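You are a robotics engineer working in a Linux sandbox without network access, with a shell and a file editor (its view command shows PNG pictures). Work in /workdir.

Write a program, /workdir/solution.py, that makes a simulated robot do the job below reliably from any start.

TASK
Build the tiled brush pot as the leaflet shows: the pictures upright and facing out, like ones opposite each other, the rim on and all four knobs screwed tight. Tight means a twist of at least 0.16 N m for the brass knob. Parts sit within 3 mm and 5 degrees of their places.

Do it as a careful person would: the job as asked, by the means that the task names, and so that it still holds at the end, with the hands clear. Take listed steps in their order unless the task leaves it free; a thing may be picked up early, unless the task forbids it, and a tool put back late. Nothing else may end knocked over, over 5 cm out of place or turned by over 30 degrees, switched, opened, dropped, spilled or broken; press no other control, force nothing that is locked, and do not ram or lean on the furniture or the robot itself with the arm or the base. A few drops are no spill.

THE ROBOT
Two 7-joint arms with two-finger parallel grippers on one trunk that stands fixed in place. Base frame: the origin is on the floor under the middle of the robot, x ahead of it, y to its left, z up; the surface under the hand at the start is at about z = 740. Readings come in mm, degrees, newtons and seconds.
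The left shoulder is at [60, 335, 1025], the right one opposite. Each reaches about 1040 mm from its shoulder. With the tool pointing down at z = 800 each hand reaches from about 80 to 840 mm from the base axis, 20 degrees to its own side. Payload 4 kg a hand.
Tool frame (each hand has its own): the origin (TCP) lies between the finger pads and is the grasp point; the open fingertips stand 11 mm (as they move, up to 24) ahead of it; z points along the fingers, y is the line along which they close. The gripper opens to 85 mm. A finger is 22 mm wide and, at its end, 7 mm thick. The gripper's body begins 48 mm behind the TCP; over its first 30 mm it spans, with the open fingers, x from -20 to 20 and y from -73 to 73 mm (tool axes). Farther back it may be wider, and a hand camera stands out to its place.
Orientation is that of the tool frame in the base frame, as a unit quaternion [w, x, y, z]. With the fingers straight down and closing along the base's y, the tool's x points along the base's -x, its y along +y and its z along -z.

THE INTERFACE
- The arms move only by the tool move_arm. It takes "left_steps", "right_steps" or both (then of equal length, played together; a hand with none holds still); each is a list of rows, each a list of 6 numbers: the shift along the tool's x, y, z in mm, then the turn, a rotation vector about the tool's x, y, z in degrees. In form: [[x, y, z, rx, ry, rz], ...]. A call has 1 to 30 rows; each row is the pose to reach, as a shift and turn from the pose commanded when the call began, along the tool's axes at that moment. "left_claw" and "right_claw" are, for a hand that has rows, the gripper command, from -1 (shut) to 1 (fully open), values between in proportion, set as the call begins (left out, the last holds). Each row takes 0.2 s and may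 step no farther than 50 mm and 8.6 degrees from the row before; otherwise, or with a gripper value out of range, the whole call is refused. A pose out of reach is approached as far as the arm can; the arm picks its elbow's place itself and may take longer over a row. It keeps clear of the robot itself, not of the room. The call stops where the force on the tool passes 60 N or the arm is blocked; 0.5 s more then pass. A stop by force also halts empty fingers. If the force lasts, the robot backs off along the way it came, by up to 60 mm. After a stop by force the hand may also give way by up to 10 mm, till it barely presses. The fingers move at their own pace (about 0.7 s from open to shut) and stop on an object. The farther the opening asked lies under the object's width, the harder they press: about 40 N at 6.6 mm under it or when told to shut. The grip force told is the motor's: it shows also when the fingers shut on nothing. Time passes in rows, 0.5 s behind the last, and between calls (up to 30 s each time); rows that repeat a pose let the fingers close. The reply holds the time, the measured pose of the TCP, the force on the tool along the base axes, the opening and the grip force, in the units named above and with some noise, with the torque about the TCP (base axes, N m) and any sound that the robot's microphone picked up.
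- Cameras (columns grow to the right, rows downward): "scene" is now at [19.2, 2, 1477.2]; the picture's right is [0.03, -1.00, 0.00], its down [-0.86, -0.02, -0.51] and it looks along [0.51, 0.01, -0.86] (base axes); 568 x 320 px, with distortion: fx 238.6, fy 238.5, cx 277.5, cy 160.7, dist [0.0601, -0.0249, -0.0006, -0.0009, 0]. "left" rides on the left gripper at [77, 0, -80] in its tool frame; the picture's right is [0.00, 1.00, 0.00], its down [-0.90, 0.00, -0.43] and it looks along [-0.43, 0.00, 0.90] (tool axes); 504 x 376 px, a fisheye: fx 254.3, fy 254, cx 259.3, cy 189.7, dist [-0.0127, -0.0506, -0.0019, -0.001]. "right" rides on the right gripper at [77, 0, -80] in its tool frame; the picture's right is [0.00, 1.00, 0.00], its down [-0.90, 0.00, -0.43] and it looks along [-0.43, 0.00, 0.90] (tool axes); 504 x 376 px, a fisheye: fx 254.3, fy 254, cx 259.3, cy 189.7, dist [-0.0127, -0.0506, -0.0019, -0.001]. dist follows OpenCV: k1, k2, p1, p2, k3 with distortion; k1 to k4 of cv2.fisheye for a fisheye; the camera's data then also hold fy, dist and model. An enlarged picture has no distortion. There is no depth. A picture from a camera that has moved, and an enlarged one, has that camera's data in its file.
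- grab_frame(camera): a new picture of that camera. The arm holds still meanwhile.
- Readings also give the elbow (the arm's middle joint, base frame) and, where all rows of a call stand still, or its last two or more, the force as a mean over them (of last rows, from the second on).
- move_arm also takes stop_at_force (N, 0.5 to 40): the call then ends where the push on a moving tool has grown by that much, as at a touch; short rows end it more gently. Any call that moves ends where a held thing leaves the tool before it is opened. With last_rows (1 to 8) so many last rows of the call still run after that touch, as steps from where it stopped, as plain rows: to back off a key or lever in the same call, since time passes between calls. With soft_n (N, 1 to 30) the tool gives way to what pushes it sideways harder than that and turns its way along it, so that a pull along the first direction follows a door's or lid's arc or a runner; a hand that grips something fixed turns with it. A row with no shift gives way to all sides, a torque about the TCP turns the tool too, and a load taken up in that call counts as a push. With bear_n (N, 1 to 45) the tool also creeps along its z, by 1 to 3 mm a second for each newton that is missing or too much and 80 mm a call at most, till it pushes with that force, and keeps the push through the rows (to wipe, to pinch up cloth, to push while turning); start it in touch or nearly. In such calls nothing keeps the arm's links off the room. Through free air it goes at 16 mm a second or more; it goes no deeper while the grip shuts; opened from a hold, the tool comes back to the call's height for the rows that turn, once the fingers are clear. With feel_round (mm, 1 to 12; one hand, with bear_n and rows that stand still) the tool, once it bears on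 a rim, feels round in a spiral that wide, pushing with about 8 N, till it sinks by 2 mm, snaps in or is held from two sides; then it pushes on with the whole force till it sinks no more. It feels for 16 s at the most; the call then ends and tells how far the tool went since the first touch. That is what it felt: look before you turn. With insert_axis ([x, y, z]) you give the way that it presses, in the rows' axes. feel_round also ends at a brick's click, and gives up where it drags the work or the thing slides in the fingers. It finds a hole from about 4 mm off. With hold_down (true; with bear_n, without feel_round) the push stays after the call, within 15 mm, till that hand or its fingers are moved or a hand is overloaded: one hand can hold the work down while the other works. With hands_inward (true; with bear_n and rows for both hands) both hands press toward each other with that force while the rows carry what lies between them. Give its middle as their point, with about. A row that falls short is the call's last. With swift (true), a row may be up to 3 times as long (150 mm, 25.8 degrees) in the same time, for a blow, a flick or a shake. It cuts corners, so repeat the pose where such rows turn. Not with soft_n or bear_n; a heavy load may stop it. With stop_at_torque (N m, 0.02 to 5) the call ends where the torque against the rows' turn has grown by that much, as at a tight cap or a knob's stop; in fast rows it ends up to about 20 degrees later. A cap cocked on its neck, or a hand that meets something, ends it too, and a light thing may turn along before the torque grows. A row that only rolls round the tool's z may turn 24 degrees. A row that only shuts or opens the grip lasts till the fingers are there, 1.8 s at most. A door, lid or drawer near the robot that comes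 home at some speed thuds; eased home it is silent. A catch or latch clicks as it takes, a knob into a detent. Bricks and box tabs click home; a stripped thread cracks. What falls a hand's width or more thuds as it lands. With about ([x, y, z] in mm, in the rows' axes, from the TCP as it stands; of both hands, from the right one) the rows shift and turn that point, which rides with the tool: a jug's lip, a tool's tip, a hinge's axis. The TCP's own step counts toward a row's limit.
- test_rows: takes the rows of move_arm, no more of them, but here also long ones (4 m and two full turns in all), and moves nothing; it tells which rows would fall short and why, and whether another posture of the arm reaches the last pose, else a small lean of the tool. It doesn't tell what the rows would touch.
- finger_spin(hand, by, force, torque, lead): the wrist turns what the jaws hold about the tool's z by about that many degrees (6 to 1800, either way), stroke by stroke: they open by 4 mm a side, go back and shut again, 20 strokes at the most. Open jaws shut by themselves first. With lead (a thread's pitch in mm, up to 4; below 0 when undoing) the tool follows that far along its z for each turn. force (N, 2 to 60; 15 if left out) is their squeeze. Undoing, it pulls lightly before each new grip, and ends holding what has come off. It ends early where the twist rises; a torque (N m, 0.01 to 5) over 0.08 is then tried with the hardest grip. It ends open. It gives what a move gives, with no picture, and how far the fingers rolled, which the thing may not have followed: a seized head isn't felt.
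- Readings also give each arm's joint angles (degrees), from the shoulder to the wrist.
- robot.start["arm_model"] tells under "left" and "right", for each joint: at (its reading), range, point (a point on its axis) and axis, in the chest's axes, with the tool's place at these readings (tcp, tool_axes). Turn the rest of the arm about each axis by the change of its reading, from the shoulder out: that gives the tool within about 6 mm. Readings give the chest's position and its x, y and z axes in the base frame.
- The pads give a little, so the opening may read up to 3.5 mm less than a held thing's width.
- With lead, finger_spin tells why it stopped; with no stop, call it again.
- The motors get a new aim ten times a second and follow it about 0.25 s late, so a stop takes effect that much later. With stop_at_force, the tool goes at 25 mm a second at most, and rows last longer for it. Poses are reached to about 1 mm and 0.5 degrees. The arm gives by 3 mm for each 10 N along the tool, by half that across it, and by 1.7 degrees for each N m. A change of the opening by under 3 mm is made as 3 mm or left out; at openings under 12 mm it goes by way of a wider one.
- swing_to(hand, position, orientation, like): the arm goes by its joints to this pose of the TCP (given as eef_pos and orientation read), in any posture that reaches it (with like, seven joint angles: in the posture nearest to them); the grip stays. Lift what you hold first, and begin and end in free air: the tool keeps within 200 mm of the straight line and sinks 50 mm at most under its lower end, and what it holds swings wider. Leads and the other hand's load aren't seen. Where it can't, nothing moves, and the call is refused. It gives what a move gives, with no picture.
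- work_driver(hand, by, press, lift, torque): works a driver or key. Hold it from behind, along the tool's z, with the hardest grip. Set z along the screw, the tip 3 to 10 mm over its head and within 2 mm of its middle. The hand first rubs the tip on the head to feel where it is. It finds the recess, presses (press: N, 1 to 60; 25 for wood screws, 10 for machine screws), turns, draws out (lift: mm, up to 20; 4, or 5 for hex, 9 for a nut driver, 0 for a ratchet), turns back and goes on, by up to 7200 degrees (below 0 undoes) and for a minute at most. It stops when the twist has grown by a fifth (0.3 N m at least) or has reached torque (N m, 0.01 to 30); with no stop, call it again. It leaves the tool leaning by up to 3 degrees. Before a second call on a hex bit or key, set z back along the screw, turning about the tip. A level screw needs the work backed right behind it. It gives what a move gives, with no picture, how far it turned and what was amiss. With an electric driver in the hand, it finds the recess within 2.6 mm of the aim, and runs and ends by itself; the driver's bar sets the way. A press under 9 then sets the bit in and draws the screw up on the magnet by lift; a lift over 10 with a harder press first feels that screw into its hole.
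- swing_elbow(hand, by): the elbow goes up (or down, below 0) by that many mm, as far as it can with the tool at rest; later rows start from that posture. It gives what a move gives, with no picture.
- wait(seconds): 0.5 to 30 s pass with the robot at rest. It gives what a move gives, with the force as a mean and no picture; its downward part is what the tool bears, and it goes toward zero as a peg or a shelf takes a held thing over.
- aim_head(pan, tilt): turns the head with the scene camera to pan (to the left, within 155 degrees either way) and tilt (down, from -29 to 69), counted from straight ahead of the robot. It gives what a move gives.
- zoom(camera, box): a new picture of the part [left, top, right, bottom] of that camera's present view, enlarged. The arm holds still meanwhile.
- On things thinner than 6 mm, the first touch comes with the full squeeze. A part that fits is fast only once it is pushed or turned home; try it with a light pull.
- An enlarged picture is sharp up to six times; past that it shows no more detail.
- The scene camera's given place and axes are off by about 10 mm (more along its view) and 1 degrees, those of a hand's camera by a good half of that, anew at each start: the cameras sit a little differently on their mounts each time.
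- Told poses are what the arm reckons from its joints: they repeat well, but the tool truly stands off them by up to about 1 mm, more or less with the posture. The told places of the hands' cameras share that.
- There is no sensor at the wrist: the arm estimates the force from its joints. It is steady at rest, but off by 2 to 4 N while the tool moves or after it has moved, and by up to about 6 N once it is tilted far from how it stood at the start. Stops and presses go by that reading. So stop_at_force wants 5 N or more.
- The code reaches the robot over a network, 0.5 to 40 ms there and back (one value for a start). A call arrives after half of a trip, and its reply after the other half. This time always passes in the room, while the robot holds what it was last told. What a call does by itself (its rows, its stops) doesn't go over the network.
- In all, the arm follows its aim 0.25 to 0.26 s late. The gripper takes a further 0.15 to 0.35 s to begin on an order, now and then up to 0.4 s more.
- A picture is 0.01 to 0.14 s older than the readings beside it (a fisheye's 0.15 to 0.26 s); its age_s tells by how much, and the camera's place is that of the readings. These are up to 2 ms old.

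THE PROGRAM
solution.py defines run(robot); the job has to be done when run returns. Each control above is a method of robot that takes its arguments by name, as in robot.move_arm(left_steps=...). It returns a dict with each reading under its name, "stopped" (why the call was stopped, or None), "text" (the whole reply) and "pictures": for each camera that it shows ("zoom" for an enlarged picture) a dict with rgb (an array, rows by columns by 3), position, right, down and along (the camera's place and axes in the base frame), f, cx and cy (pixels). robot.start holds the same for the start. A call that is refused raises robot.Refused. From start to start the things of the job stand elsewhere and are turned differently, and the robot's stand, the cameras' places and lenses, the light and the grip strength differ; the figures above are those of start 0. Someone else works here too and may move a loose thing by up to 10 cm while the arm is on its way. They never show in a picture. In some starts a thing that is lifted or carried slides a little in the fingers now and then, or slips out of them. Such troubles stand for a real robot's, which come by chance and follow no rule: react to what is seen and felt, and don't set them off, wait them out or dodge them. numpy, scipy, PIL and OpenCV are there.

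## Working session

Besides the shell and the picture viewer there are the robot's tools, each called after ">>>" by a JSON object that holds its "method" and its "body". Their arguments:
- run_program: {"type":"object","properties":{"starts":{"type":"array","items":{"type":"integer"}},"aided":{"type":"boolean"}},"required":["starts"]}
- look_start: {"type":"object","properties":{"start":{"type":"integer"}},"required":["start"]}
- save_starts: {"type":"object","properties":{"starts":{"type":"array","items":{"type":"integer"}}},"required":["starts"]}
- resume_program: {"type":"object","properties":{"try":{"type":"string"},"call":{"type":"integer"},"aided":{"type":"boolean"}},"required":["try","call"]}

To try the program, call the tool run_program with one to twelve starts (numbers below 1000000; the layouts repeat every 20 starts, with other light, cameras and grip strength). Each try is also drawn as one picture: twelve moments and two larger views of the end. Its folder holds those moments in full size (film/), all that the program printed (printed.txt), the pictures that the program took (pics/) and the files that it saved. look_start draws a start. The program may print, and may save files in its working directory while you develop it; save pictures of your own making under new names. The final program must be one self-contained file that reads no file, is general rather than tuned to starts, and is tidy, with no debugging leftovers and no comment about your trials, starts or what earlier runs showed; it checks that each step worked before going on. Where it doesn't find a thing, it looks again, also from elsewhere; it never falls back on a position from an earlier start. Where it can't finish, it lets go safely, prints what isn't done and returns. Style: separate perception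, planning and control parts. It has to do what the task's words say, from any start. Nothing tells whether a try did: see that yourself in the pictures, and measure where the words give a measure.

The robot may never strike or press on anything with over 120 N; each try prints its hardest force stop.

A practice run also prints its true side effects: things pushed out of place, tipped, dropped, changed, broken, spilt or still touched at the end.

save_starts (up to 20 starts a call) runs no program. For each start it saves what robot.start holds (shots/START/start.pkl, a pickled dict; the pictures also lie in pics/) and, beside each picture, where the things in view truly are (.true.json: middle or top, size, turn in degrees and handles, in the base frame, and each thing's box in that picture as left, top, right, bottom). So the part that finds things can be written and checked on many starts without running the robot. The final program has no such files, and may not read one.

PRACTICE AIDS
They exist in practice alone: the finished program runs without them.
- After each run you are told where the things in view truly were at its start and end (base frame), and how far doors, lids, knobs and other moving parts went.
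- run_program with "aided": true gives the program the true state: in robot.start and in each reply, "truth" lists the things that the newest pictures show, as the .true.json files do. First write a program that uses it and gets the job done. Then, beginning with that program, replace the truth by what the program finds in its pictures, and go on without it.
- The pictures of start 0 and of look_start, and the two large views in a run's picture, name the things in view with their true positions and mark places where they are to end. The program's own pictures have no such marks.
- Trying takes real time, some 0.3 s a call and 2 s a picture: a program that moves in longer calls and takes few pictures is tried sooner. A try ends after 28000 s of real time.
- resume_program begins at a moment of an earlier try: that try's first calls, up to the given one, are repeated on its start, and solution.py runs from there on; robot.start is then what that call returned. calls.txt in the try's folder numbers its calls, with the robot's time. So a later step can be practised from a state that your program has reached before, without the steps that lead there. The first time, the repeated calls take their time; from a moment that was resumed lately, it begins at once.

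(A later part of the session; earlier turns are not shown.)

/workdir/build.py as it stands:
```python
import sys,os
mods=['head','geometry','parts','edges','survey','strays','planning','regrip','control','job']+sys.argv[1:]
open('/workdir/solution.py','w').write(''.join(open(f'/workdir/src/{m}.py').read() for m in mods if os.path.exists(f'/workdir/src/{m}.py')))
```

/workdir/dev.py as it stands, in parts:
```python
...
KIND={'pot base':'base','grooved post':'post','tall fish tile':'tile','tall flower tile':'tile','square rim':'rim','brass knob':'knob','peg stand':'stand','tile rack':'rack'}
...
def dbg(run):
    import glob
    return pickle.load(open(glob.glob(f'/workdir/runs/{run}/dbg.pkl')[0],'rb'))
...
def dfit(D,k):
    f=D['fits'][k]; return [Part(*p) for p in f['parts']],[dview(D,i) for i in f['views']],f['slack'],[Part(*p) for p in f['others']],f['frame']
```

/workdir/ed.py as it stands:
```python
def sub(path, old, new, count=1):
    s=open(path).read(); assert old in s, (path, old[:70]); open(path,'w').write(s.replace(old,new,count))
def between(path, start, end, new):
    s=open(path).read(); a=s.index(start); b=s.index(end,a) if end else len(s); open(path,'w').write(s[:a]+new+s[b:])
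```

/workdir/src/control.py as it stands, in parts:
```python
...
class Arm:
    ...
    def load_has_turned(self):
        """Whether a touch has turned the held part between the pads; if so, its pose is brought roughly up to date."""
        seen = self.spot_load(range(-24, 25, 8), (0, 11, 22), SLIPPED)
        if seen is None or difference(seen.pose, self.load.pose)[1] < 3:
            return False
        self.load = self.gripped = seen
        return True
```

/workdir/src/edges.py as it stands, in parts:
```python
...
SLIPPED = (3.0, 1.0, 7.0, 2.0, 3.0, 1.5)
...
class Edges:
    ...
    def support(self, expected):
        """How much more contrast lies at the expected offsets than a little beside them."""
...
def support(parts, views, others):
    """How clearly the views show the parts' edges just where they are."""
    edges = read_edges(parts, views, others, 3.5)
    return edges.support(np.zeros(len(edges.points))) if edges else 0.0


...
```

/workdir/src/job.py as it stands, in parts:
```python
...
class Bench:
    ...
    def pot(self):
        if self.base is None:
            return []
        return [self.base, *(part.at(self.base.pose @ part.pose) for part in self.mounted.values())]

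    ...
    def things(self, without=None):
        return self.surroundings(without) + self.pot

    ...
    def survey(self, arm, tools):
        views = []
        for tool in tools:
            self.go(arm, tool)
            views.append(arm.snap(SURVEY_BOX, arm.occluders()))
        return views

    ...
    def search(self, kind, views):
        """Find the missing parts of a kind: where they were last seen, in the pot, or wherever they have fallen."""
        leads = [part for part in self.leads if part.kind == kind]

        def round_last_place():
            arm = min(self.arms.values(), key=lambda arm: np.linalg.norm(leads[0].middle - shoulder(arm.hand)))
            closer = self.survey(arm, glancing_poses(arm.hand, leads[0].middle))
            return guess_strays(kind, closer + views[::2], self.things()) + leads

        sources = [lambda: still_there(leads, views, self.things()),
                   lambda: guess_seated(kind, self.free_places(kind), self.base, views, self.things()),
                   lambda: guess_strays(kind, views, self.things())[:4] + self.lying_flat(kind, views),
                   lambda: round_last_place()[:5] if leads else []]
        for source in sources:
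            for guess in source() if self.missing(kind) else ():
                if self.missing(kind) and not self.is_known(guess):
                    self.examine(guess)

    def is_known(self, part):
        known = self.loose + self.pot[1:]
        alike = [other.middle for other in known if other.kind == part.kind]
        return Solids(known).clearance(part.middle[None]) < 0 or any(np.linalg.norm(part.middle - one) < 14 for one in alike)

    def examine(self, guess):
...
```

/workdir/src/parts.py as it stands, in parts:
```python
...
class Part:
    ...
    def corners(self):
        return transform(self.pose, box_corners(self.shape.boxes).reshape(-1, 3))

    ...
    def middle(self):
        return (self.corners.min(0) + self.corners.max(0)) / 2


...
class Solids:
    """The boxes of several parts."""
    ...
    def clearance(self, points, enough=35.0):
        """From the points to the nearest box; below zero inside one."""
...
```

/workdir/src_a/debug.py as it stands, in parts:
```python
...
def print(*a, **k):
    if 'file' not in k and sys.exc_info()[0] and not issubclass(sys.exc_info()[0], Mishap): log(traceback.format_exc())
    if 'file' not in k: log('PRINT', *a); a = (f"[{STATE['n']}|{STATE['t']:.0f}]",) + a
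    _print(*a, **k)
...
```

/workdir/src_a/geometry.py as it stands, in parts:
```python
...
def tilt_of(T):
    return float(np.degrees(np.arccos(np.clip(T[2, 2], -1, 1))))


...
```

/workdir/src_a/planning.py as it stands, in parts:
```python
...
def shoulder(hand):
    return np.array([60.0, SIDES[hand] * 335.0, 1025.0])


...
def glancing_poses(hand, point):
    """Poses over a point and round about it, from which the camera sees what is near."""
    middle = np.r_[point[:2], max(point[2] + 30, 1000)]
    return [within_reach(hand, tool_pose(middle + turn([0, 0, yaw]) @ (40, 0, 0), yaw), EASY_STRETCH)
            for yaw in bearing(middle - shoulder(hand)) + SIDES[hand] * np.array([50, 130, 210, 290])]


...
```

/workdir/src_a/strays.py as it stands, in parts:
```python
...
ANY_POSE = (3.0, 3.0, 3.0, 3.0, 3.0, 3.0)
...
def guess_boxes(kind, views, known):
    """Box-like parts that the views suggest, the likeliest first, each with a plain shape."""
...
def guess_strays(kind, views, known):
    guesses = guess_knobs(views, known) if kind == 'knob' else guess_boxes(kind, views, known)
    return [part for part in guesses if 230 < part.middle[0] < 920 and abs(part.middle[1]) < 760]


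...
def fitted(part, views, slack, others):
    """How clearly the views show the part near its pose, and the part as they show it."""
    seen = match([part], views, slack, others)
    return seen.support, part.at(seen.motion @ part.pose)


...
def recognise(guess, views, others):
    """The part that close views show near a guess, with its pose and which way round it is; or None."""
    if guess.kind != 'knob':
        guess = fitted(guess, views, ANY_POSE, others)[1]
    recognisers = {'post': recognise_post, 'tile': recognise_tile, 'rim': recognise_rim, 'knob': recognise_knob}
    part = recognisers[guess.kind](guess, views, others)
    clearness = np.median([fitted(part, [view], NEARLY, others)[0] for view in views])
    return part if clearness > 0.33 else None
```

```bash
cd /workdir && cat src/regrip.py src/planning.py
```

```text
# ======================================================================================
# Planning, 2: standing up a part that has fallen
# ======================================================================================

MOST_TILT = 62.0  # of the tool
FINGER_ROOM = 10.0  # how much wider than the part the fingers open
APPROACH = 45.0
LAID_DOWN = 8.0  # the cost of leaving a part lying, to be stood up with another grip
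GRAZING = 20.0  # the cost of a grip that has no room to spare
TABLE_SPOTS = list(itertools.product(range(430, 721, 58), range(-480, 401, 55)))

# Patches that the pads can take: a frame whose y axis is the closing line, the width, and half sizes along x and z
PATCHES = {
    'post': [(upright(0, 0, z, yaw), 24.0, 12, 15) for z in (18, 52, 87) for yaw in (0, 90)],
    'tile': [(upright(x, 0, z), 7.0, 14, 14) for x, z in itertools.product((-23, 0, 23), (14, 50, 84)) if x or z != 50]
    + [(upright(0, 0, z, 90), 74.5, 3.5, 12) for z in (20, 50, 80)],
    'rim': [(upright(0, 0, 0, side) @ pose((0, 47.5, 6)), 25.0, 15, 6) for side in range(0, 360, 90)],
    'knob': [(upright(0, 0, 8.7, yaw), 21.2, 2.9, 4.6) for yaw in range(0, 180, 30)]
    + [(pose((0, 0, 9.5), turn([90, 0, 0])), 19.0, 2.5, 2.5)],
}
LYING_TURNS = {'post': range(0, 360, 90), 'tile': range(0, 360, 90), 'rim': (), 'knob': range(0, 360, 30)}
HARMLESS_DROP = {'post': 0.0, 'tile': 0.0, 'rim': 0.0, 'knob': 2.5}


@dataclass
class Regrip:
    hand: str
    width: float
    grasp: np.ndarray
    rest: np.ndarray = None


def on_table(part, rotation):
    """The part's pose, turned that way, with its middle over the origin and its lowest point on the table."""
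    turned = part.at(pose(rotation=rotation))
    lowest = transform(turned.pose, part.shape.points)[:, 2].min()
    return pose((*-turned.middle[:2], TABLE_Z - lowest), rotation)


def resting_ways(part):
    """(Cost, pose) for standing upright, for lying with the top towards -x and for standing on the head."""
    lying = [(LAID_DOWN, turn([0, 0, -90]) @ turn([90, 0, 0]) @ turn(UP * yaw)) for yaw in LYING_TURNS[part.kind]]
    ways = [(0.0, np.eye(3)), *lying, (2 * LAID_DOWN, turn([180, 0, 0]))]
    return [(cost, on_table(part, rotation)) for cost, rotation in ways]


def headroom(tool, width):
    """How far the gripper stays over the table, with more to spare the farther back it is."""
    body = gripper_shape(width).skin
    spare = 0.1 * np.maximum(fingertip_reach(width) - 12 - body[:, 2], 0)
    return float(np.min(transform(tool, body)[:, 2] - spare)) - TABLE_Z


def slanting_grasps(part):
    """(Cost, width, tool pose in the part's frame) for grips that suit the part as it lies and some way to rest it."""
    offsets = np.array(list(itertools.product(range(-12, 13, 2), [0], range(-7, 19))), float)
    ways = resting_ways(part)
    for (frame, width, half_x, half_z), angle, roll in itertools.product(PATCHES[part.kind], range(0, 360, 15), (0, 180)):
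        tip = fingertip_reach(width)
        aimed = backed(frame @ pose(rotation=turn([0, angle, 0]) @ turn(UP * roll)), tip)
        pick = part.pose @ aimed
        if tool_tilt(pick) > MOST_TILT:
            continue
        grid = list(itertools.product(np.linspace(-half_x, half_x, 9), [0], np.linspace(-half_z, half_z, 9)))
        patch = transform(inverse(aimed) @ frame, grid) - offsets[:, None]
        areas = 4 * half_x * half_z * np.mean((np.abs(patch[..., 0]) < 11) & (patch[..., 2] < tip), axis=1)
        areas[headroom(pick, width) + offsets @ pick[2, :3] < 1] = 0
        lever = np.linalg.norm(transform(part.pose, frame[:3, 3]) - part.middle)
        for _, rest in ways:
            put = rest @ aimed
            if tool_tilt(put) <= MOST_TILT:
                usable = areas * (headroom(put, width) + offsets @ put[2, :3] > 1 - HARMLESS_DROP[part.kind])
                merit = usable - 0.3 * np.linalg.norm(offsets, axis=1)
                for best in {np.argmax(merit * (offsets[:, 2] <= depth)) for depth in (np.inf, -1, -7)}:
                    if usable[best] > 15:
                        cost = 40 / usable[best] + lever / 60 + (tool_tilt(pick) / 50) ** 2
                        yield cost, width, aimed @ pose(offsets[best])
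                if usable.max() > 15:
                    break


def tightness(tool, width, solids):
    """How tight it is for the opened gripper on its way down and along its fingers to a pose.

    The last stretch is made by feel, so there it may graze something if there is no other way.
    """
    body, ready = gripper_body(min(width + FINGER_ROOM, 85)), backed(tool, APPROACH)
    near = min(room(backed(tool, back), body, solids) for back in (0, 15, 30))
    if near < -2:
        return np.inf
    far = min(room(raised(ready, up), body, solids) for up in (0, 35, 70, 110))
    return np.inf if far < 3 else (max(0, 20 - min(near, far)) / 10) ** 2 + GRAZING * (near < 1.5)


def free_spots(others):
    """(Cost, place) for the spots on the table that have room round them."""
    solids = Solids(others)
    gaps = [solids.clearance(np.array([(x, y, TABLE_Z + 5)]), 130) for x, y in TABLE_SPOTS]
    return [(((130 - gap) / 40) ** 2, np.array([x, y, TABLE_Z])) for (x, y), gap in zip(TABLE_SPOTS, gaps) if gap > 40]


def plan_rests(hand, tool, held, width, spots, solids):
    """Goes through (cost, pose) for putting down a part that is held at a pose, the best first."""
    grasp, options = inverse(held.pose), []
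    for way_cost, way in resting_ways(held):
        tilt = tool_tilt(way @ grasp)
        if tilt > MOST_TILT + 4 or headroom(way @ grasp, width) < -0.5 - HARMLESS_DROP[held.kind]:
            continue
        for (cost, spot), yaw in itertools.product(spots, range(-45, 46, 30) if way_cost else range(0, 360, 30)):
            rest = upright(*spot[:2], 0, bearing(spot - shoulder(hand)) + yaw) @ way
            cost += way_cost + (tilt / 50) ** 2 + flat_distance(rest, tool) / 400
            options.append((cost, rest))

    def further_cost(rest):
        put = rest @ grasp
        cost = strain(hand, put) + strain(hand, raised(put, 60)) + abs(winding(hand, put) - winding(hand, tool)) / 300
        if np.isinf(cost) or solids.clearance(held.at(rest).skin) < 15:
            return np.inf
        return cost + tightness(put, width, solids)

    return ranked(options, further_cost)


def plan_regrips(part, others, whim):
    """Goes through the ways to take a part from where it lies and put it down better, the best first."""
    spots, solids, itself = free_spots(others), Solids(others), Solids([part])
    options = []
    for (cost, width, grasp), hand in itertools.product(slanting_grasps(part), SIDES):
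        pick = part.pose @ grasp
        cost += whim() + strain(hand, pick) + strain(hand, backed(pick, APPROACH))
        options.append((cost, Regrip(hand, width, grasp)))

    def further_cost(plan):
        pick = part.pose @ plan.grasp
        cost = np.inf if tightness(pick, plan.width, itself) > GRAZING else tightness(pick, plan.width, solids)
        if np.isinf(cost):
            return cost
        rests = plan_rests(plan.hand, pick, part.at(inverse(plan.grasp)), plan.width, spots, solids)
        rest_cost, plan.rest = next(rests, (np.inf, None))
        return cost + rest_cost

    return (plan for _, plan in ranked(options, further_cost))


def rest_as_held(hand, part, spots):
    """Where to lower a part just as it is held, if there is no better way to put it down."""
    spot = min(spots, key=lambda option: option[0] + np.linalg.norm(option[1] - shoulder(hand)) / 100)[1]
    return shifted(on_table(part, part.pose[:3, :3]), (*spot[:2], 0))


# ======================================================================================
# Planning, 1: reach, routes, viewpoints and grasps
# ======================================================================================

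SIDES = {'left': 1.0, 'right': -1.0}
WRIST_BACK = 309.5  # from the TCP back to the wrist
UPPER_ARM, FOREARM = 420.8, 314.3
FULL_STRETCH = 726.0  # from shoulder to wrist, a little short of the straight arm
EASY_STRETCH = 712.0
NEAREST_WRIST = 215.0
FULL_BEND = 112.0
FARTHEST_ACROSS = 72.0  # the arm's heading towards the other arm's side
CRUISE_Z = 1085.0  # the hand is over everything on the table here
BESIDE_POT = 165.0  # from its middle
STROKE = 270.0  # of the wrist, in screwing


@dataclass
class Handling:
    """How a kind of part is gripped and put in; heights in millimetres."""
    width: float
    opening: float
    look_from: float  # over the grasp
    lift: float  # that frees it from its holder
    slide: float  # that it can make in the fingers without falling out
    entry: float  # over its seat, where it first meets the pot
    hover: float  # over its seat, where it is well above the rods


HANDLING = {
    'post': Handling(24.0, 46, 52, 35, 30, ROD_TIP - SOCKET_FLOOR, ROD_TIP - SOCKET_FLOOR + 11),
    'tile': Handling(7.0, 30, 54, 40, 29, SOCKET_FLOOR + POST_HEIGHT - PLATE_TOP, ROD_TIP - PLATE_TOP + 11),
    'rim': Handling(25.0, 48, 70, 25, 8, ROD_TIP - RIM_SEAT, ROD_TIP - RIM_SEAT + 15),
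    'knob': Handling(21.2, 38, 55, 20, 8, KNOB_SINK, KNOB_SINK + 22),
}


def shoulder(hand):
    return np.array([60.0, SIDES[hand] * 335.0, 1025.0])


def wrist_offset(hand, tool):
    return tool[:3, 3] - WRIST_BACK * tool[:3, 2] - shoulder(hand)


def winding(hand, tool):
    """How far the last joint is turned from its one end, near 0, towards its other, near 340."""
    return (SIDES[hand] * (tool_yaw(tool) - bearing(wrist_offset(hand, tool))) + 10) % 360 - 10


def wound_yaw(hand, tool, wound):
    """The tool's yaw, counted on through full turns, at about that winding."""
    rough = bearing(wrist_offset(hand, tool)) + SIDES[hand] * wound
    return rough + wrap(tool_yaw(tool) - rough)


def wrist_bend(hand, tool):
    """The angle between the forearm and the tool, with the elbow up."""
    offset = wrist_offset(hand, tool)
    stretch, level = np.linalg.norm(offset), np.linalg.norm(offset[:2])
    droop = np.arccos(np.clip((FOREARM ** 2 + stretch ** 2 - UPPER_ARM ** 2) / (2 * FOREARM * stretch), -1, 1))
    slope = np.arctan2(offset[2], level) - droop
    return np.degrees(np.arccos(np.clip(np.r_[np.cos(slope) * offset[:2] / level, np.sin(slope)] @ tool[:3, 2], -1, 1)))


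def strain(hand, tool):
    """How awkward a pose is for an arm: 0 is easy, infinite is out of reach."""
    offset = wrist_offset(hand, tool)
    stretch, level = np.linalg.norm(offset), np.linalg.norm(offset[:2])
    wound, across = winding(hand, tool), -SIDES[hand] * bearing(offset)
    if stretch > FULL_STRETCH or level < NEAREST_WRIST or across > FARTHEST_ACROSS or not 10 < wound < 335:
        return np.inf
    bend = wrist_bend(hand, tool)
    if bend > FULL_BEND:
        return np.inf
    excess = [(stretch - 670) / 25, (300 - level) / 50, (abs(wound - 175) - 120) / 25, (bend - 100) / 10, (25 - bend) / 15]
    return float(np.sum(np.maximum(excess, 0) ** 2))


def within_reach(hand, tool, stretch=FULL_STRETCH):
    """The pose, tipped outwards and shifted level towards or away from the shoulder as far as is needed."""
    excess = wrist_bend(hand, tool) - FULL_BEND - 1
    if excess > 0:
        tool = pose(tool[:3, 3], turn(excess * unit(np.cross(wrist_offset(hand, tool), UP))) @ tool[:3, :3])
    offset = wrist_offset(hand, tool)
    level = np.linalg.norm(offset[:2])
    wanted = np.clip(level, NEAREST_WRIST, np.sqrt(stretch ** 2 - offset[2] ** 2))
    return shifted(tool, np.r_[offset[:2] * (wanted / level - 1), 0])


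def line(start, start_yaw, goal, goal_yaw, spacing=4.0):
    """Closely spaced poses after the start, up to the goal."""
    leans = [turn_vector(turn([0, 0, -yaw]) @ tool[:3, :3] @ POINT_DOWN)
             for tool, yaw in ((start, start_yaw), (goal, goal_yaw))]
    shift, swing = goal[:3, 3] - start[:3, 3], goal_yaw - start_yaw
    count = int(max(1, np.ceil(np.linalg.norm(shift) / spacing), np.ceil(np.hypot(swing, np.linalg.norm(leans[1] - leans[0])))))
    return [pose(start[:3, 3] + share * shift,
                 turn([0, 0, start_yaw + share * swing]) @ turn(leans[0] + share * (leans[1] - leans[0])) @ POINT_DOWN)
            for share in np.arange(1, count + 1) / count]


def rows_along(path, step, swing):
    """Poses on a closely spaced path that lie a step or a swing apart, with shorter steps at both ends."""
    moves = [inverse(one) @ other for one, other in zip(path, path[1:])]
    lengths = np.cumsum([0] + [max(np.linalg.norm(move[:3, 3]) / step, np.linalg.norm(turn_vector(move)) / swing)
                               for move in moves])
    count = int(np.ceil(lengths[-1])) if lengths[-1] > 1 else 0
    places = np.interp((np.arange(count) + 0.5) * lengths[-1] / max(count, 1), lengths, np.arange(len(path)))
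    return [path[int(i)] @ pose(share * moves[int(i)][:3, 3], turn(share * turn_vector(moves[int(i)])))
            for share, i in map(np.modf, places)] + path[-1:]


def room(tool, body, solids):
    """The gap between the things on the table and the solids that ride with the tool."""
    return min(solids.clearance(transform(tool, body.skin)), body.clearance(transform(inverse(tool), solids.spikes), 38.0) - 3)


def route(hand, start, start_yaw, goal, body, solids, margin):
    """Stretches of poses that take the tool up as far as is needed, across, and down to the goal."""
    def gap_at(tool):
        return min(room(tool, body, solids), transform(tool, body.skin)[:, 2].min() - TABLE_Z)

    def footprint(tool):
        return transform(tool, body.skin[::20])[:, :2]

    def is_clear(tool, wanted):
        return gap_at(tool) >= min(wanted, *(gap - 1 + 0.2 * np.abs(footprint(tool) - end).max() for end, gap in ends))

    goal_yaw = wound_yaw(hand, goal, winding(hand, goal))
    ends = [(footprint(tool), gap_at(tool)) for tool in (start, goal)]
    for wanted, height in itertools.product((margin, 8, 2), max(start[2, 3], goal[2, 3]) + np.arange(0, 300, 15)):
        stops = [(start, start_yaw), (goal, goal_yaw)]
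        stops[1:1] = [(at_height(tool, height), yaw) for tool, yaw in stops if height - tool[2, 3] > 10]
        stretches = [[within_reach(hand, tool, FULL_STRETCH + 3) for tool in line(*one, *other)]
                     for one, other in zip(stops, stops[1:])]
        if all(is_clear(tool, wanted) for stretch in stretches for tool in stretch[::3]):
            return stretches
    return None


def ranked(options, further_cost):
    """Goes through the possible ones of (cost, option) pairs, the best first.

    The further cost of an option is worked out only when it may matter.
    """
    queue = [(cost, True, i, option) for i, (cost, option) in enumerate(options)]
    heapq.heapify(queue)
    while queue and np.isfinite(queue[0][0]):
        cost, unfinished, i, option = heapq.heappop(queue)
        if unfinished:
            heapq.heappush(queue, (cost + further_cost(option), False, i, option))
        else:
            yield cost, option


def cheapest(options, further_cost):
    return next(ranked(options, further_cost), (np.inf, None))


def rest_pose(hand):
    return tool_pose((420, SIDES[hand] * 540, CRUISE_Z), SIDES[hand] * 70)


def survey_poses(hand, attempt):
    """High poses from which a hand's camera covers its half of the table; they differ from attempt to attempt."""
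    aside = turn(UP * 100 * attempt) @ (45 * bool(attempt), 0, 0)
    places = [aside + (x, SIDES[hand] * y, CRUISE_Z) for x, y in ((450, 380), (620, 330), (600, 60), (440, 60))]
    return [within_reach(hand, tool_pose(place, bearing(place - shoulder(hand)) + SIDES[hand] * 20)) for place in places]


def circling_poses(hand, base):
    """Poses from which the camera sees the pot's base from all round."""
    above = transform(base.pose, UP * 205)
    poses = []
    for wound, lean, ahead in ((20, 0, -15), (100, 0, 25), (180, 20, 25), (260, 0, -5), (325, -10, 25)):
        tool = tool_pose(above, bearing(above - shoulder(hand)) + SIDES[hand] * wound, lean)
        poses.append(within_reach(hand, at_height(tool @ pose((ahead, 0, 0)), above[2]), EASY_STRETCH))
    return poses


def glancing_poses(hand, point):
    """Poses over a point and round about it, from which the camera sees what is near."""
    middle = np.r_[point[:2], max(point[2] + 30, 1000)]
    return [within_reach(hand, tool_pose(middle + turn([0, 0, yaw]) @ (40, 0, 0), yaw), EASY_STRETCH)
            for yaw in bearing(middle - shoulder(hand)) + SIDES[hand] * np.array([50, 130, 210, 290])]


def viewpoint(arms, eye, targets, busy_hand, others=()):
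    """The arm and the pose that best show the targets from about the eye, and the cost."""
    options = []
    for arm, yaw, lean in itertools.product(arms, range(0, 360, 15), (0, 15, -15)):
        tool = tool_pose((0, 0, 0), yaw, lean)
        wanted = shifted(tool, eye - (tool @ arm.lens.mount)[:3, 3])
        tool = within_reach(arm.hand, wanted, EASY_STRETCH - 12)
        cost = strain(arm.hand, tool) + abs(lean) / 30 + flat_distance(tool, wanted) / 30 + (arm.hand != busy_hand)
        options.append((cost, (arm, tool)))
    solids = Solids(others)
    blocked = np.mean(solids.hide(targets, eye, 0.0)) if others else 0.0

    def further_cost(option):
        arm, tool = option
        if room(tool, arm.body, solids) < 15:
            return np.inf
        return 20 * np.mean(~arm.lens.sees(tool, targets, arm.occluders(tool)))

    cost, best = cheapest(options, further_cost)
    return cost + 10 * blocked, best


def close_viewpoints(arms, part, busy_hand, others):
    """Three arms and poses that show a part from different sides."""
    headings = range(0, 360, 40)
    eyes = [np.r_[part.middle[:2], max(1020, part.corners[:, 2].max() + 160)] + turn(UP * heading) @ (110, 0, 0)
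            for heading in headings]
    choices = [viewpoint(arms, eye, part.skin[::3], busy_hand, others) for eye in eyes]

    def cost(trio):
        apart = min(abs(wrap(headings[a] - headings[b])) for a, b in itertools.combinations(trio, 2))
        return sum(choices[i][0] for i in trio) + (120 - apart) / 12

    best = [choices[i][1] for i in min(itertools.combinations(range(len(eyes)), 3), key=cost) if choices[i][1]]
    return sorted(best, key=lambda option: (option[0].hand != busy_hand, winding(option[0].hand, option[1])))


def pose_beside_pot(arm, hover, base, solids):
    """A low pose that a part from afar can be carried to before it is lifted over the pot, or None."""
    away = (arm.pose - base.pose)[:2, 3]
    if np.linalg.norm(away) < BESIDE_POT:
        return None
    place = np.r_[base.pose[:2, 3] + BESIDE_POT * unit(away), arm.pose[2, 3]]
    options = [pose(place + UP * rise, hover[:3, :3]) for rise in range(15, 100, 15)]
    return next((tool for tool in options if strain(arm.hand, tool) < 10 and room(tool, arm.body, solids) > 32), None)


def sighting_pose(arm, hover, base):
    """A pose from which the nearest rods' tips show past the gripper and its load, even if that has slid down."""
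    hover = raised(hover, 0.7 * HANDLING[arm.load.kind].slide)
    tips = transform(base.pose, [(x, y, ROD_TIP) for x, y in CORNERS])
    needed = 1 + 2 * (np.linalg.norm((tips - arm.carried(hover)[0].middle)[:, :2], axis=1) < 55)
    back = -unit(hover[:3, 0] * (1, 1, 0))
    distances = (0,) if arm.load.kind == 'knob' else (0, 20, 40, 60)
    options = [within_reach(arm.hand, shifted(hover, back * distance), FULL_STRETCH - 4) for distance in distances]
    return max(options, key=lambda tool: needed @ arm.lens.sees(tool, tips, arm.occluders(tool)))


def grasps(part):
    """(Cost, tool pose in the part's frame) for the ways to grip an upright part."""
    tip = fingertip_reach(HANDLING[part.kind].width)
    result = []
    for lean in (0, 15, -15) if part.kind == 'knob' else (0, 15, 30, -15):
        low_corner = pose((5 * np.sign(lean), 0, -tip))
        height = 1.5 + 6 * abs(np.sin(np.radians(lean)))
        if part.kind == 'post':
            tools = [tool_pose((0, 0, POST_HEIGHT - 11), yaw, lean) for yaw in range(0, 360, 90)]
        elif part.kind == 'tile':
            tools = [tool_pose((0, 0, TILE_HEIGHT - 7), yaw, lean) for yaw in (0, 180)]
        elif part.kind == 'rim':
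            tools = [upright(0, 0, 0, side) @ tool_pose((0, 47.5, height), yaw, lean) @ low_corner
                     for side in range(0, 360, 90) for yaw in (0, 180)]
        else:
            tools = [tool_pose((0, 0, height), yaw, lean) @ low_corner for yaw in range(0, 360, 30)]
        result += [(abs(lean) / 10 + (lean < 0), tool) for tool in tools]
    return result


@dataclass
class Transfer:
    hand: str
    part: Part
    grasp: np.ndarray
    place: int
    seat: np.ndarray


def crowding(tool, kind, height, solids):
    """How tight it is for the open gripper at a pose and on its way down there."""
    body = gripper_body(HANDLING[kind].opening)
    gap = min(room(raised(tool, up), body, solids) for up in np.linspace(0, height, 4))
    return np.inf if gap < 4 else (max(0, 20 - gap) / 7) ** 2


def plan_transfer(parts, place, base, others, busy_hand, whim):
    """The easiest way to bring one of the parts to a place in the pot, and its cost."""
    kind = parts[0].kind
    handling = HANDLING[kind]
    options = []
    for part, hand in itertools.product(parts, SIDES):
        for cost, grasp in grasps(part):
            pick = part.pose @ grasp
            cost += whim() + (hand != busy_hand) + strain(hand, raised(pick, handling.look_from)) + 0.2 * strain(hand, pick)
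            for seat in seats(kind, place) if np.isfinite(cost) else ():
                put = base.pose @ seat @ grasp
                swing = abs(winding(hand, put) - winding(hand, pick)) / 300
                options.append((cost + swing + strain(hand, raised(put, handling.hover)) + 0.2 * strain(hand, put),
                                Transfer(hand, part, grasp, place, seat)))
    solids = {part: Solids([other for other in others if other is not part]) for part in parts}
    at_pick = {}

    def further_cost(transfer):
        part, grasp = transfer.part, transfer.grasp
        key = (part, grasp.tobytes())
        if key not in at_pick:
            at_pick[key] = crowding(part.pose @ grasp, kind, handling.look_from, solids[part])
        if np.isinf(at_pick[key]):
            return np.inf
        return at_pick[key] + 0.3 * crowding(base.pose @ transfer.seat @ grasp, kind, handling.hover, solids[part])

    return cheapest(options, further_cost)


def groove_entry(hand, tile, seat):
    """Tool poses that lead a tilted tile into its grooves, one corner after the other.

    The first corner is held over its groove, dipped in and pushed to the groove's end; then the tile is set upright.
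    """
    def poses(side):
        corner = pose((side * SIZES['tile'][0] / 2, 0, 0))
        return [seat @ pose((side * along, 0, HANDLING['tile'].entry - depth)) @ corner
                @ pose(rotation=turn([0, side * tilt, 0])) @ inverse(corner) @ inverse(tile.pose)
                for along, depth, tilt in ((-2.5, -3, 7), (-2.5, 4.5, 7), (2.5, 4.5, 7), (2.5, 4.5, 0), (2.5, 12, 0))]

    return min(poses(1), poses(-1), key=lambda tools: strain(hand, tools[0]))


def centred_in_fingers(held, grasp):
    """A part's pose in the tool frame once the fingers have drawn it to their middle."""
    return shifted(held, (0, -(held @ grasp)[1, 3], 0))


def screwing_poses(hand, knob):
    """The tool's poses at the start and end of a long tightening stroke on a knob that sits on a rod."""
    tool = knob.pose @ tool_pose((0, 0, 2.5 + fingertip_reach(HANDLING['knob'].width)), 0)
    middle = bearing(wrist_offset(hand, tool)) + SIDES[hand] * 172
    return [tool_pose(tool[:3, 3], middle + side * STROKE / 2) for side in (1, -1)]


def plan_screwing(arms, knob, busy_hand):
    """The arm that best reaches a knob on the pot, or None."""
    options = [((arm.hand != busy_hand) + strain(arm.hand, screwing_poses(arm.hand, knob)[0]), arm) for arm in arms]
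    return cheapest(options, lambda arm: 0)[1]


def screwing_stretch(base):
    """How far an arm has to stretch to screw a knob onto the rod that is hardest to reach."""
    knobs = [Part('knob', base.pose @ seats('knob', place)[0]) for place in range(4)]
    return max(min(np.linalg.norm(wrist_offset(hand, screwing_poses(hand, knob)[0])) for hand in SIDES) for knob in knobs)


def plan_pull(base, solids):
    """The hand, its grip on a rod and the shift that draw the bare base into easy reach, or None.

    The base trails straight behind the rod, and the fingers shut along the way, so that it neither turns nor tips.
    """
    options = []
    for corner, distance in itertools.product(CORNERS, (15, 25, 35, 45)):
        tip = transform(base.pose, (*corner, ROD_TIP))
        shift = distance * unit((tip - base.pose[:3, 3]) * (1, 1, 0))
        moved = base.at(shifted(base.pose, shift))
        cost = distance / 10 + max(screwing_stretch(moved) - EASY_STRETCH + 8, 0) + max(5 - solids.clearance(moved.skin), 0) / 2
        for hand, side in itertools.product(SIDES, (-90, 90)):
            grip = tool_pose(tip, bearing(shift) + side)
            options.append((cost + strain(hand, raised(grip, 40)), (hand, grip, shift)))
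    return cheapest(options, lambda option: 0)[1]
```

```bash
cd /workdir && python - <<'E'
from ed import *
sub('src/job.py','''        known = self.loose + self.pot[1:]
        alike = [other.middle for other in known if other.kind == part.kind]
        return Solids(known).clearance(part.middle[None]) < 0 or any(np.linalg.norm(part.middle - one) < 14 for one in alike)
''','''        """Whether something that is known already fills the part's place."""
        known = self.loose + self.pot[1:]
        solids, alike = Solids(known), [other.middle for other in known if other.kind == part.kind]
        overlaps = solids.clearance(part.middle[None]) < 0 or solids.clearance(part.skin) < -4
        return overlaps or any(np.linalg.norm(part.middle - one) < 14 for one in alike)
''')
sub('src/strays.py','''        guess = fitted(guess, views, ANY_POSE, others)[1]
    recognisers''','''        clearness, guess = fitted(guess, views, ANY_POSE, others)
        if clearness < 0.3:
            guess = next(iter(guess_boxes(guess.kind, views, others)), guess)
    recognisers''')
sub('src/control.py','(0, 11, 22), SLIPPED','range(-22, 23, 11), SLIPPED')
E
grep -n "REC\|> examine\|recognise tilex1 v[0-9]*x3" runs/041_start77/log.txt | head -40
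cat > t55.py <<'E'
from dev import *
import glob
for run in sys.argv[1:]:
    D=dbg(run)
    for k,f in enumerate(D['fits']):
        if f['who']=='recognise' and len(f['views'])==3:
            parts,views,slack,others,frame=dfit(D,k)
            t0=time.time(); p=recognise(parts[0],views,others)
            tr=[t for t in D['views'][f['views'][-1]]['truth'] if KIND.get(t['name'])==parts[0].kind]
            t=min(tr,key=lambda t:np.linalg.norm(t['centre']-(p or parts[0]).middle)) if tr else None
            kn=[o for o in others if o.kind in ('post','tile','rim','knob')]
            print(run,k,f['views'],parts[0].kind,'s%.2f'%f['support'],parts[0].middle,'->',p and (p.middle,round(tilt_of(p.pose)),p.picture,round(Solids(kn).clearance(p.skin),1)),'truth',t and (t['name'],t['centre'],t['tilt']),'%.1fs'%(time.time()-t0))
E
python t55.py 041_start77 041_start76 041_start71
```

```text
494:[239|376] > examine tile fish [ 719.7 -369.8  780.3] tilt 0
501:[248|387]   fit#232 recognise tilex1 v61x3 s0.08 d[0.2 4.2 7.9] r[ 1.2 -3.2  1.4] 
506:[248|387] REC None [61, 62, 63] | truth ('tall fish tile', [732.0, -393.0, 790.0], 0, -62.0)
559:[277|443] > examine tile fish [ 722.8 -372.2  782.5] tilt 2
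566:[286|454]   fit#262 recognise tilex1 v76x3 s0.08 d[-2.7  6.2  6. ] r[-0.3 -2.5 -0.9] 
571:[286|454] REC None [76, 77, 78] | truth ('tall fish tile', [732.0, -393.0, 790.0], 0, -62.0)
573:[286|454] > examine tile fish [ 518.9 -235.1  805.6] tilt 6
577:[292|464]   fit#267 recognise tilex1 v79x3 s0.22 d[ 2.6 -2.8 -2.5] r[ 4.2  3.9 -0.7] 
582:[292|464] REC None [79, 80, 81] | truth ('tall flower tile', [578.0, -226.0, 802.0], 0, -87.0)
587:[292|464] > examine tile None [536.6 -84.1 807.4] tilt 2
591:[298|476]   fit#275 recognise tilex1 v82x3 s0.19 d[ 0.5 -2.7  4.1] r[-1.7 -2.7  1.5] 
596:[298|476] REC None [82, 83, 84] | truth ('tall fish tile', [614.0, -41.0, 807.0], 0, 119.0)
598:[298|476] > examine tile None [597.1 -99.9 802.9] tilt 2
602:[304|485]   fit#280 recognise tilex1 v85x3 s0.12 d[-0.9 -0.2  6.8] r[-3.8 -1.6 -0.8] 
607:[304|485] REC None [85, 86, 87] | truth ('tall fish tile', [614.0, -41.0, 807.0], 0, 119.0)
623:[304|485] > examine tile None [578.  238.2 748.1] tilt 89
631:[314|512]   fit#299 recognise tilex1 v88x3 s0.44 d[1.1 0.2 1.4] r[-3.   0.3  0.2] 
636:[314|512] REC tile fish [579.  238.7 749.3] tilt 89 [88, 89, 90] | truth ('tall fish tile', [614.0, -41.0, 807.0], 0, 119.0)
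041_start77 232 [61, 62, 63] tile s0.08 [ 719.71 -369.77  780.27] -> None truth ('tall fish tile', [732.0, -393.0, 790.0], 0) 1.5s
041_start77 262 [76, 77, 78] tile s0.08 [ 722.81 -372.25  782.48] -> (array([ 749.58, -467.73,  808.53]), 0, None, 35.0) truth ('tall fish tile', [732.0, -393.0, 790.0], 0) 1.7s
041_start77 267 [79, 80, 81] tile s0.22 [ 518.92 -235.1   805.57] -> None truth ('tall flower tile', [578.0, -226.0, 802.0], 0) 1.4s
041_start77 275 [82, 83, 84] tile s0.19 [536.57 -84.05 807.39] -> (array([610.4 ,  11.88, 815.04]), 1, None, -8.3) truth ('tall fish tile', [614.0, -41.0, 807.0], 0) 1.8s
041_start77 280 [85, 86, 87] tile s0.12 [597.1  -99.91 802.92] -> (array([667.12, -64.7 , 811.75]), 90, None, -8.2) truth ('tall fish tile', [614.0, -41.0, 807.0], 0) 1.1s
041_start77 299 [88, 89, 90] tile s0.44 [578.   238.23 748.07] -> (array([579.02, 238.73, 749.21]), 89, 'fish', -5.6) truth ('tall fish tile', [614.0, -41.0, 807.0], 0) 0.2s
041_start76 232 [61, 62, 63] tile s0.03 [ 545.91 -369.01  779.64] -> (array([ 571.4 , -386.24,  790.05]), 0, 'fish', 35.0) truth ('tall fish tile', [570.0, -386.0, 790.0], 0) 1.8s
041_start76 265 [76, 77, 78] tile s0.15 [556.82 100.11 807.23] -> (array([452.75,  54.46, 820.3 ]), 0, None, -5.2) truth ('tall fish tile', [509.0, 142.0, 807.0], 0) 1.9s
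041_start76 270 [79, 80, 81] tile s0.12 [466.1   94.86 807.53] -> (array([553.68,  36.21, 823.09]), 0, None, -3.7) truth ('tall fish tile', [509.0, 142.0, 807.0], 0) 1.3s
041_start76 289 [82, 83, 84] tile s0.57 [ 570.87 -386.96  789.7 ] -> (array([ 571.31, -386.16,  789.89]), 0, 'fish', 35.0) truth ('tall fish tile', [570.0, -386.0, 790.0], 0) 0.4s
041_start76 594 [126, 127, 128] tile s0.05 [ 545.94 -370.21  779.73] -> (array([ 569.95, -357.47,  790.82]), 0, 'flower', 35.0) truth ('tall flower tile', [569.0, -358.0, 790.0], 0) 1.9s
041_start76 631 [145, 146, 147] tile s0.16 [ 550.09 -368.65  784.38] -> (array([ 569.5 , -357.74,  790.31]), 0, 'flower', 35.0) truth ('tall flower tile', [569.0, -358.0, 790.0], 0) 1.8s
041_start76 636 [148, 149, 150] tile s0.06 [ 567.34 -388.93  790.77] -> (array([ 552.74, -318.06,  856.1 ]), 67, None, 35.0) truth ('tall flower tile', [569.0, -358.0, 790.0], 0) 1.7s
041_start76 642 [151, 152, 153] tile s0.18 [435.84 101.09 807.09] -> (array([482.31, 189.29, 884.35]), 61, None, 0.6) truth ('tall fish tile', [481.0, 145.0, 807.0], 0) 1.2s
041_start76 661 [154, 155, 156] tile s0.48 [ 569.61 -358.07  790.24] -> (array([ 569.97, -357.46,  789.89]), 0, 'flower', 35.0) truth ('tall flower tile', [569.0, -358.0, 790.0], 0) 0.4s
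041_start71 232 [61, 62, 63] tile s0.06 [ 719.32 -369.76  779.29] -> (array([ 767.28, -296.85,  777.65]), 90, None, 35.0) truth ('tall fish tile', [768.0, -297.0, 777.0], 90) 1.8s
041_start71 262 [76, 77, 78] tile s0.07 [ 719.11 -368.27  779.42] -> (array([ 766.99, -296.58,  777.61]), 90, None, 35.0) truth ('tall fish tile', [768.0, -297.0, 777.0], 90) 1.4s
041_start71 270 [79, 80, 81] tile s0.12 [546.67  25.54 807.18] -> None truth ('tall fish tile', [608.0, 0.0, 807.0], 0) 1.2s
041_start71 275 [82, 83, 84] tile s0.08 [525.59 -36.32 807.74] -> None truth ('tall fish tile', [608.0, 0.0, 807.0], 0) 1.6s
041_start71 280 [85, 86, 87] tile s0.11 [585.55 -59.87 805.89] -> (array([706.66,  -5.79, 817.57]), 89, None, 24.7) truth ('tall fish tile', [608.0, 0.0, 807.0], 0) 1.5s
041_start71 299 [88, 89, 90] tile s0.51 [ 768.01 -296.29  777.8 ] -> (array([ 767.19, -296.68,  777.6 ]), 90, 'fish', 35.0) truth ('tall fish tile', [768.0, -297.0, 777.0], 90) 0.4s
041_start71 321 [94, 95, 96] tile s0.45 [ 604.19 -480.22  778.16] -> (array([ 604.7 , -480.27,  777.61]), 90, 'fish', 35.0) truth ('tall fish tile', [606.0, -480.0, 777.0], 90) 0.4s
041_start71 343 [100, 101, 102] tile s0.56 [ 604.73 -479.93  790.6 ] -> (array([ 603.86, -479.49,  789.93]), 0, 'fish', 35.0) truth ('tall fish tile', [605.0, -480.0, 790.0], 0) 0.4s
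041_start71 392 [113, 114, 115] tile s0.58 [583.89 -59.67 806.27] -> (array([583.13, -59.88, 807.42]), 0, 'flower', -0.2) truth ('tall flower tile', [585.0, -60.0, 807.0], 0) 0.2s
041_start71 476 [126, 127, 128] tile s0.37 [ 662.81 -425.28  790.3 ] -> (array([ 662.57, -425.55,  790.08]), 0, 'flower', 35.0) truth ('tall flower tile', [663.0, -425.0, 790.0], 0) 0.4sstrays:28: RuntimeWarning: overflow encountered in square
```

```bash
cd /workdir && python - <<'E'
from ed import *
sub('src/strays.py','''        clearness, guess = fitted(guess, views, ANY_POSE, others)
        if clearness < 0.3:
            guess = next(iter(guess_boxes(guess.kind, views, others)), guess)
    recognisers''','''        guess = fitted(guess, views, ANY_POSE, others)[1]
    recognisers''')
E
cat > t56.py <<'E'
from dev import *
D=dbg(sys.argv[1]); k=int(sys.argv[2])
parts,views,slack,others,frame=dfit(D,k)
kn=[o for o in others if o.kind in ('post','tile','rim','knob')]
print([o.kind for o in others])
for p in guess_strays('tile',views,others):
    print(p.middle,round(tilt_of(p.pose)),round(support([p],views,others),2),round(Solids(kn).clearance(p.skin),1),round(Solids(others).clearance(p.skin),1), round(p.corners[:,2].min(),1))
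E
python t56.py 041_start77 285
```

```text
['stand', 'rack', 'leaflet', 'rim', 'knob', 'knob', 'knob', 'knob', 'tile', 'tile', 'base', 'post', 'post', 'post', 'post', 'tile']
[609.65 -39.23 806.82] 177 0.6 -3.4 -3.4 757.2
[ 737.24 -395.85  787.29] 179 0.5 35.0 35.0 738.0
[565.4  250.74 751.99] 89 0.46 -6.0 -6.0 744.7
[618.66 520.74 745.56] 95 0.41 35.0 35.0 736.6
[614.76 -52.91 809.8 ] 177 0.38 -4.7 -4.7 760.2
[604.13 -32.74 819.15] 88 0.37 -9.0 -9.0 779.7
[612.77 517.17 754.31] 93 0.36 35.0 35.0 745.0
[590.3  229.85 750.35] 92 0.29 -5.9 -5.9 742.9
[578.33 520.44 756.86] 87 0.36 35.0 35.0 749.0
[ 749.57 -185.54  816.41] 89 0.32 35.0 -3.4 784.9
[ 749.84 -178.09  802.14] 146 0.3 35.0 -8.2 756.2
[631.87  90.07 749.12] 86 0.28 35.0 -6.0 739.7
[576.52 239.99 752.01] 87 0.24 -6.0 -6.0 739.2
```

```bash
cd /workdir && python - <<'E'
from ed import *
sub('src/job.py','''        def round_last_place():
            arm = min(self.arms.values(), key=lambda arm: np.linalg.norm(leads[0].middle - shoulder(arm.hand)))
            closer = self.survey(arm, glancing_poses(arm.hand, leads[0].middle))
            return guess_strays(kind, closer + views[::2], self.things()) + leads
''','''        def strays(some_views):
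            return [guess for guess in guess_strays(kind, some_views, self.things()) if not self.is_known(guess)]

        def round_last_place():
            arm = min(self.arms.values(), key=lambda arm: np.linalg.norm(leads[0].middle - shoulder(arm.hand)))
            return strays(self.survey(arm, glancing_poses(arm.hand, leads[0].middle)) + views[::2]) + leads
''')
sub('src/job.py','lambda: guess_strays(kind, views, self.things())[:4] + self.lying_flat','lambda: strays(views)[:4] + self.lying_flat')
E
cat > src/exp14.py <<'E'
MOST_SETBACKS = 5
E
python build.py debug exp12 exp13 exp14
```

```text
(no output)
```

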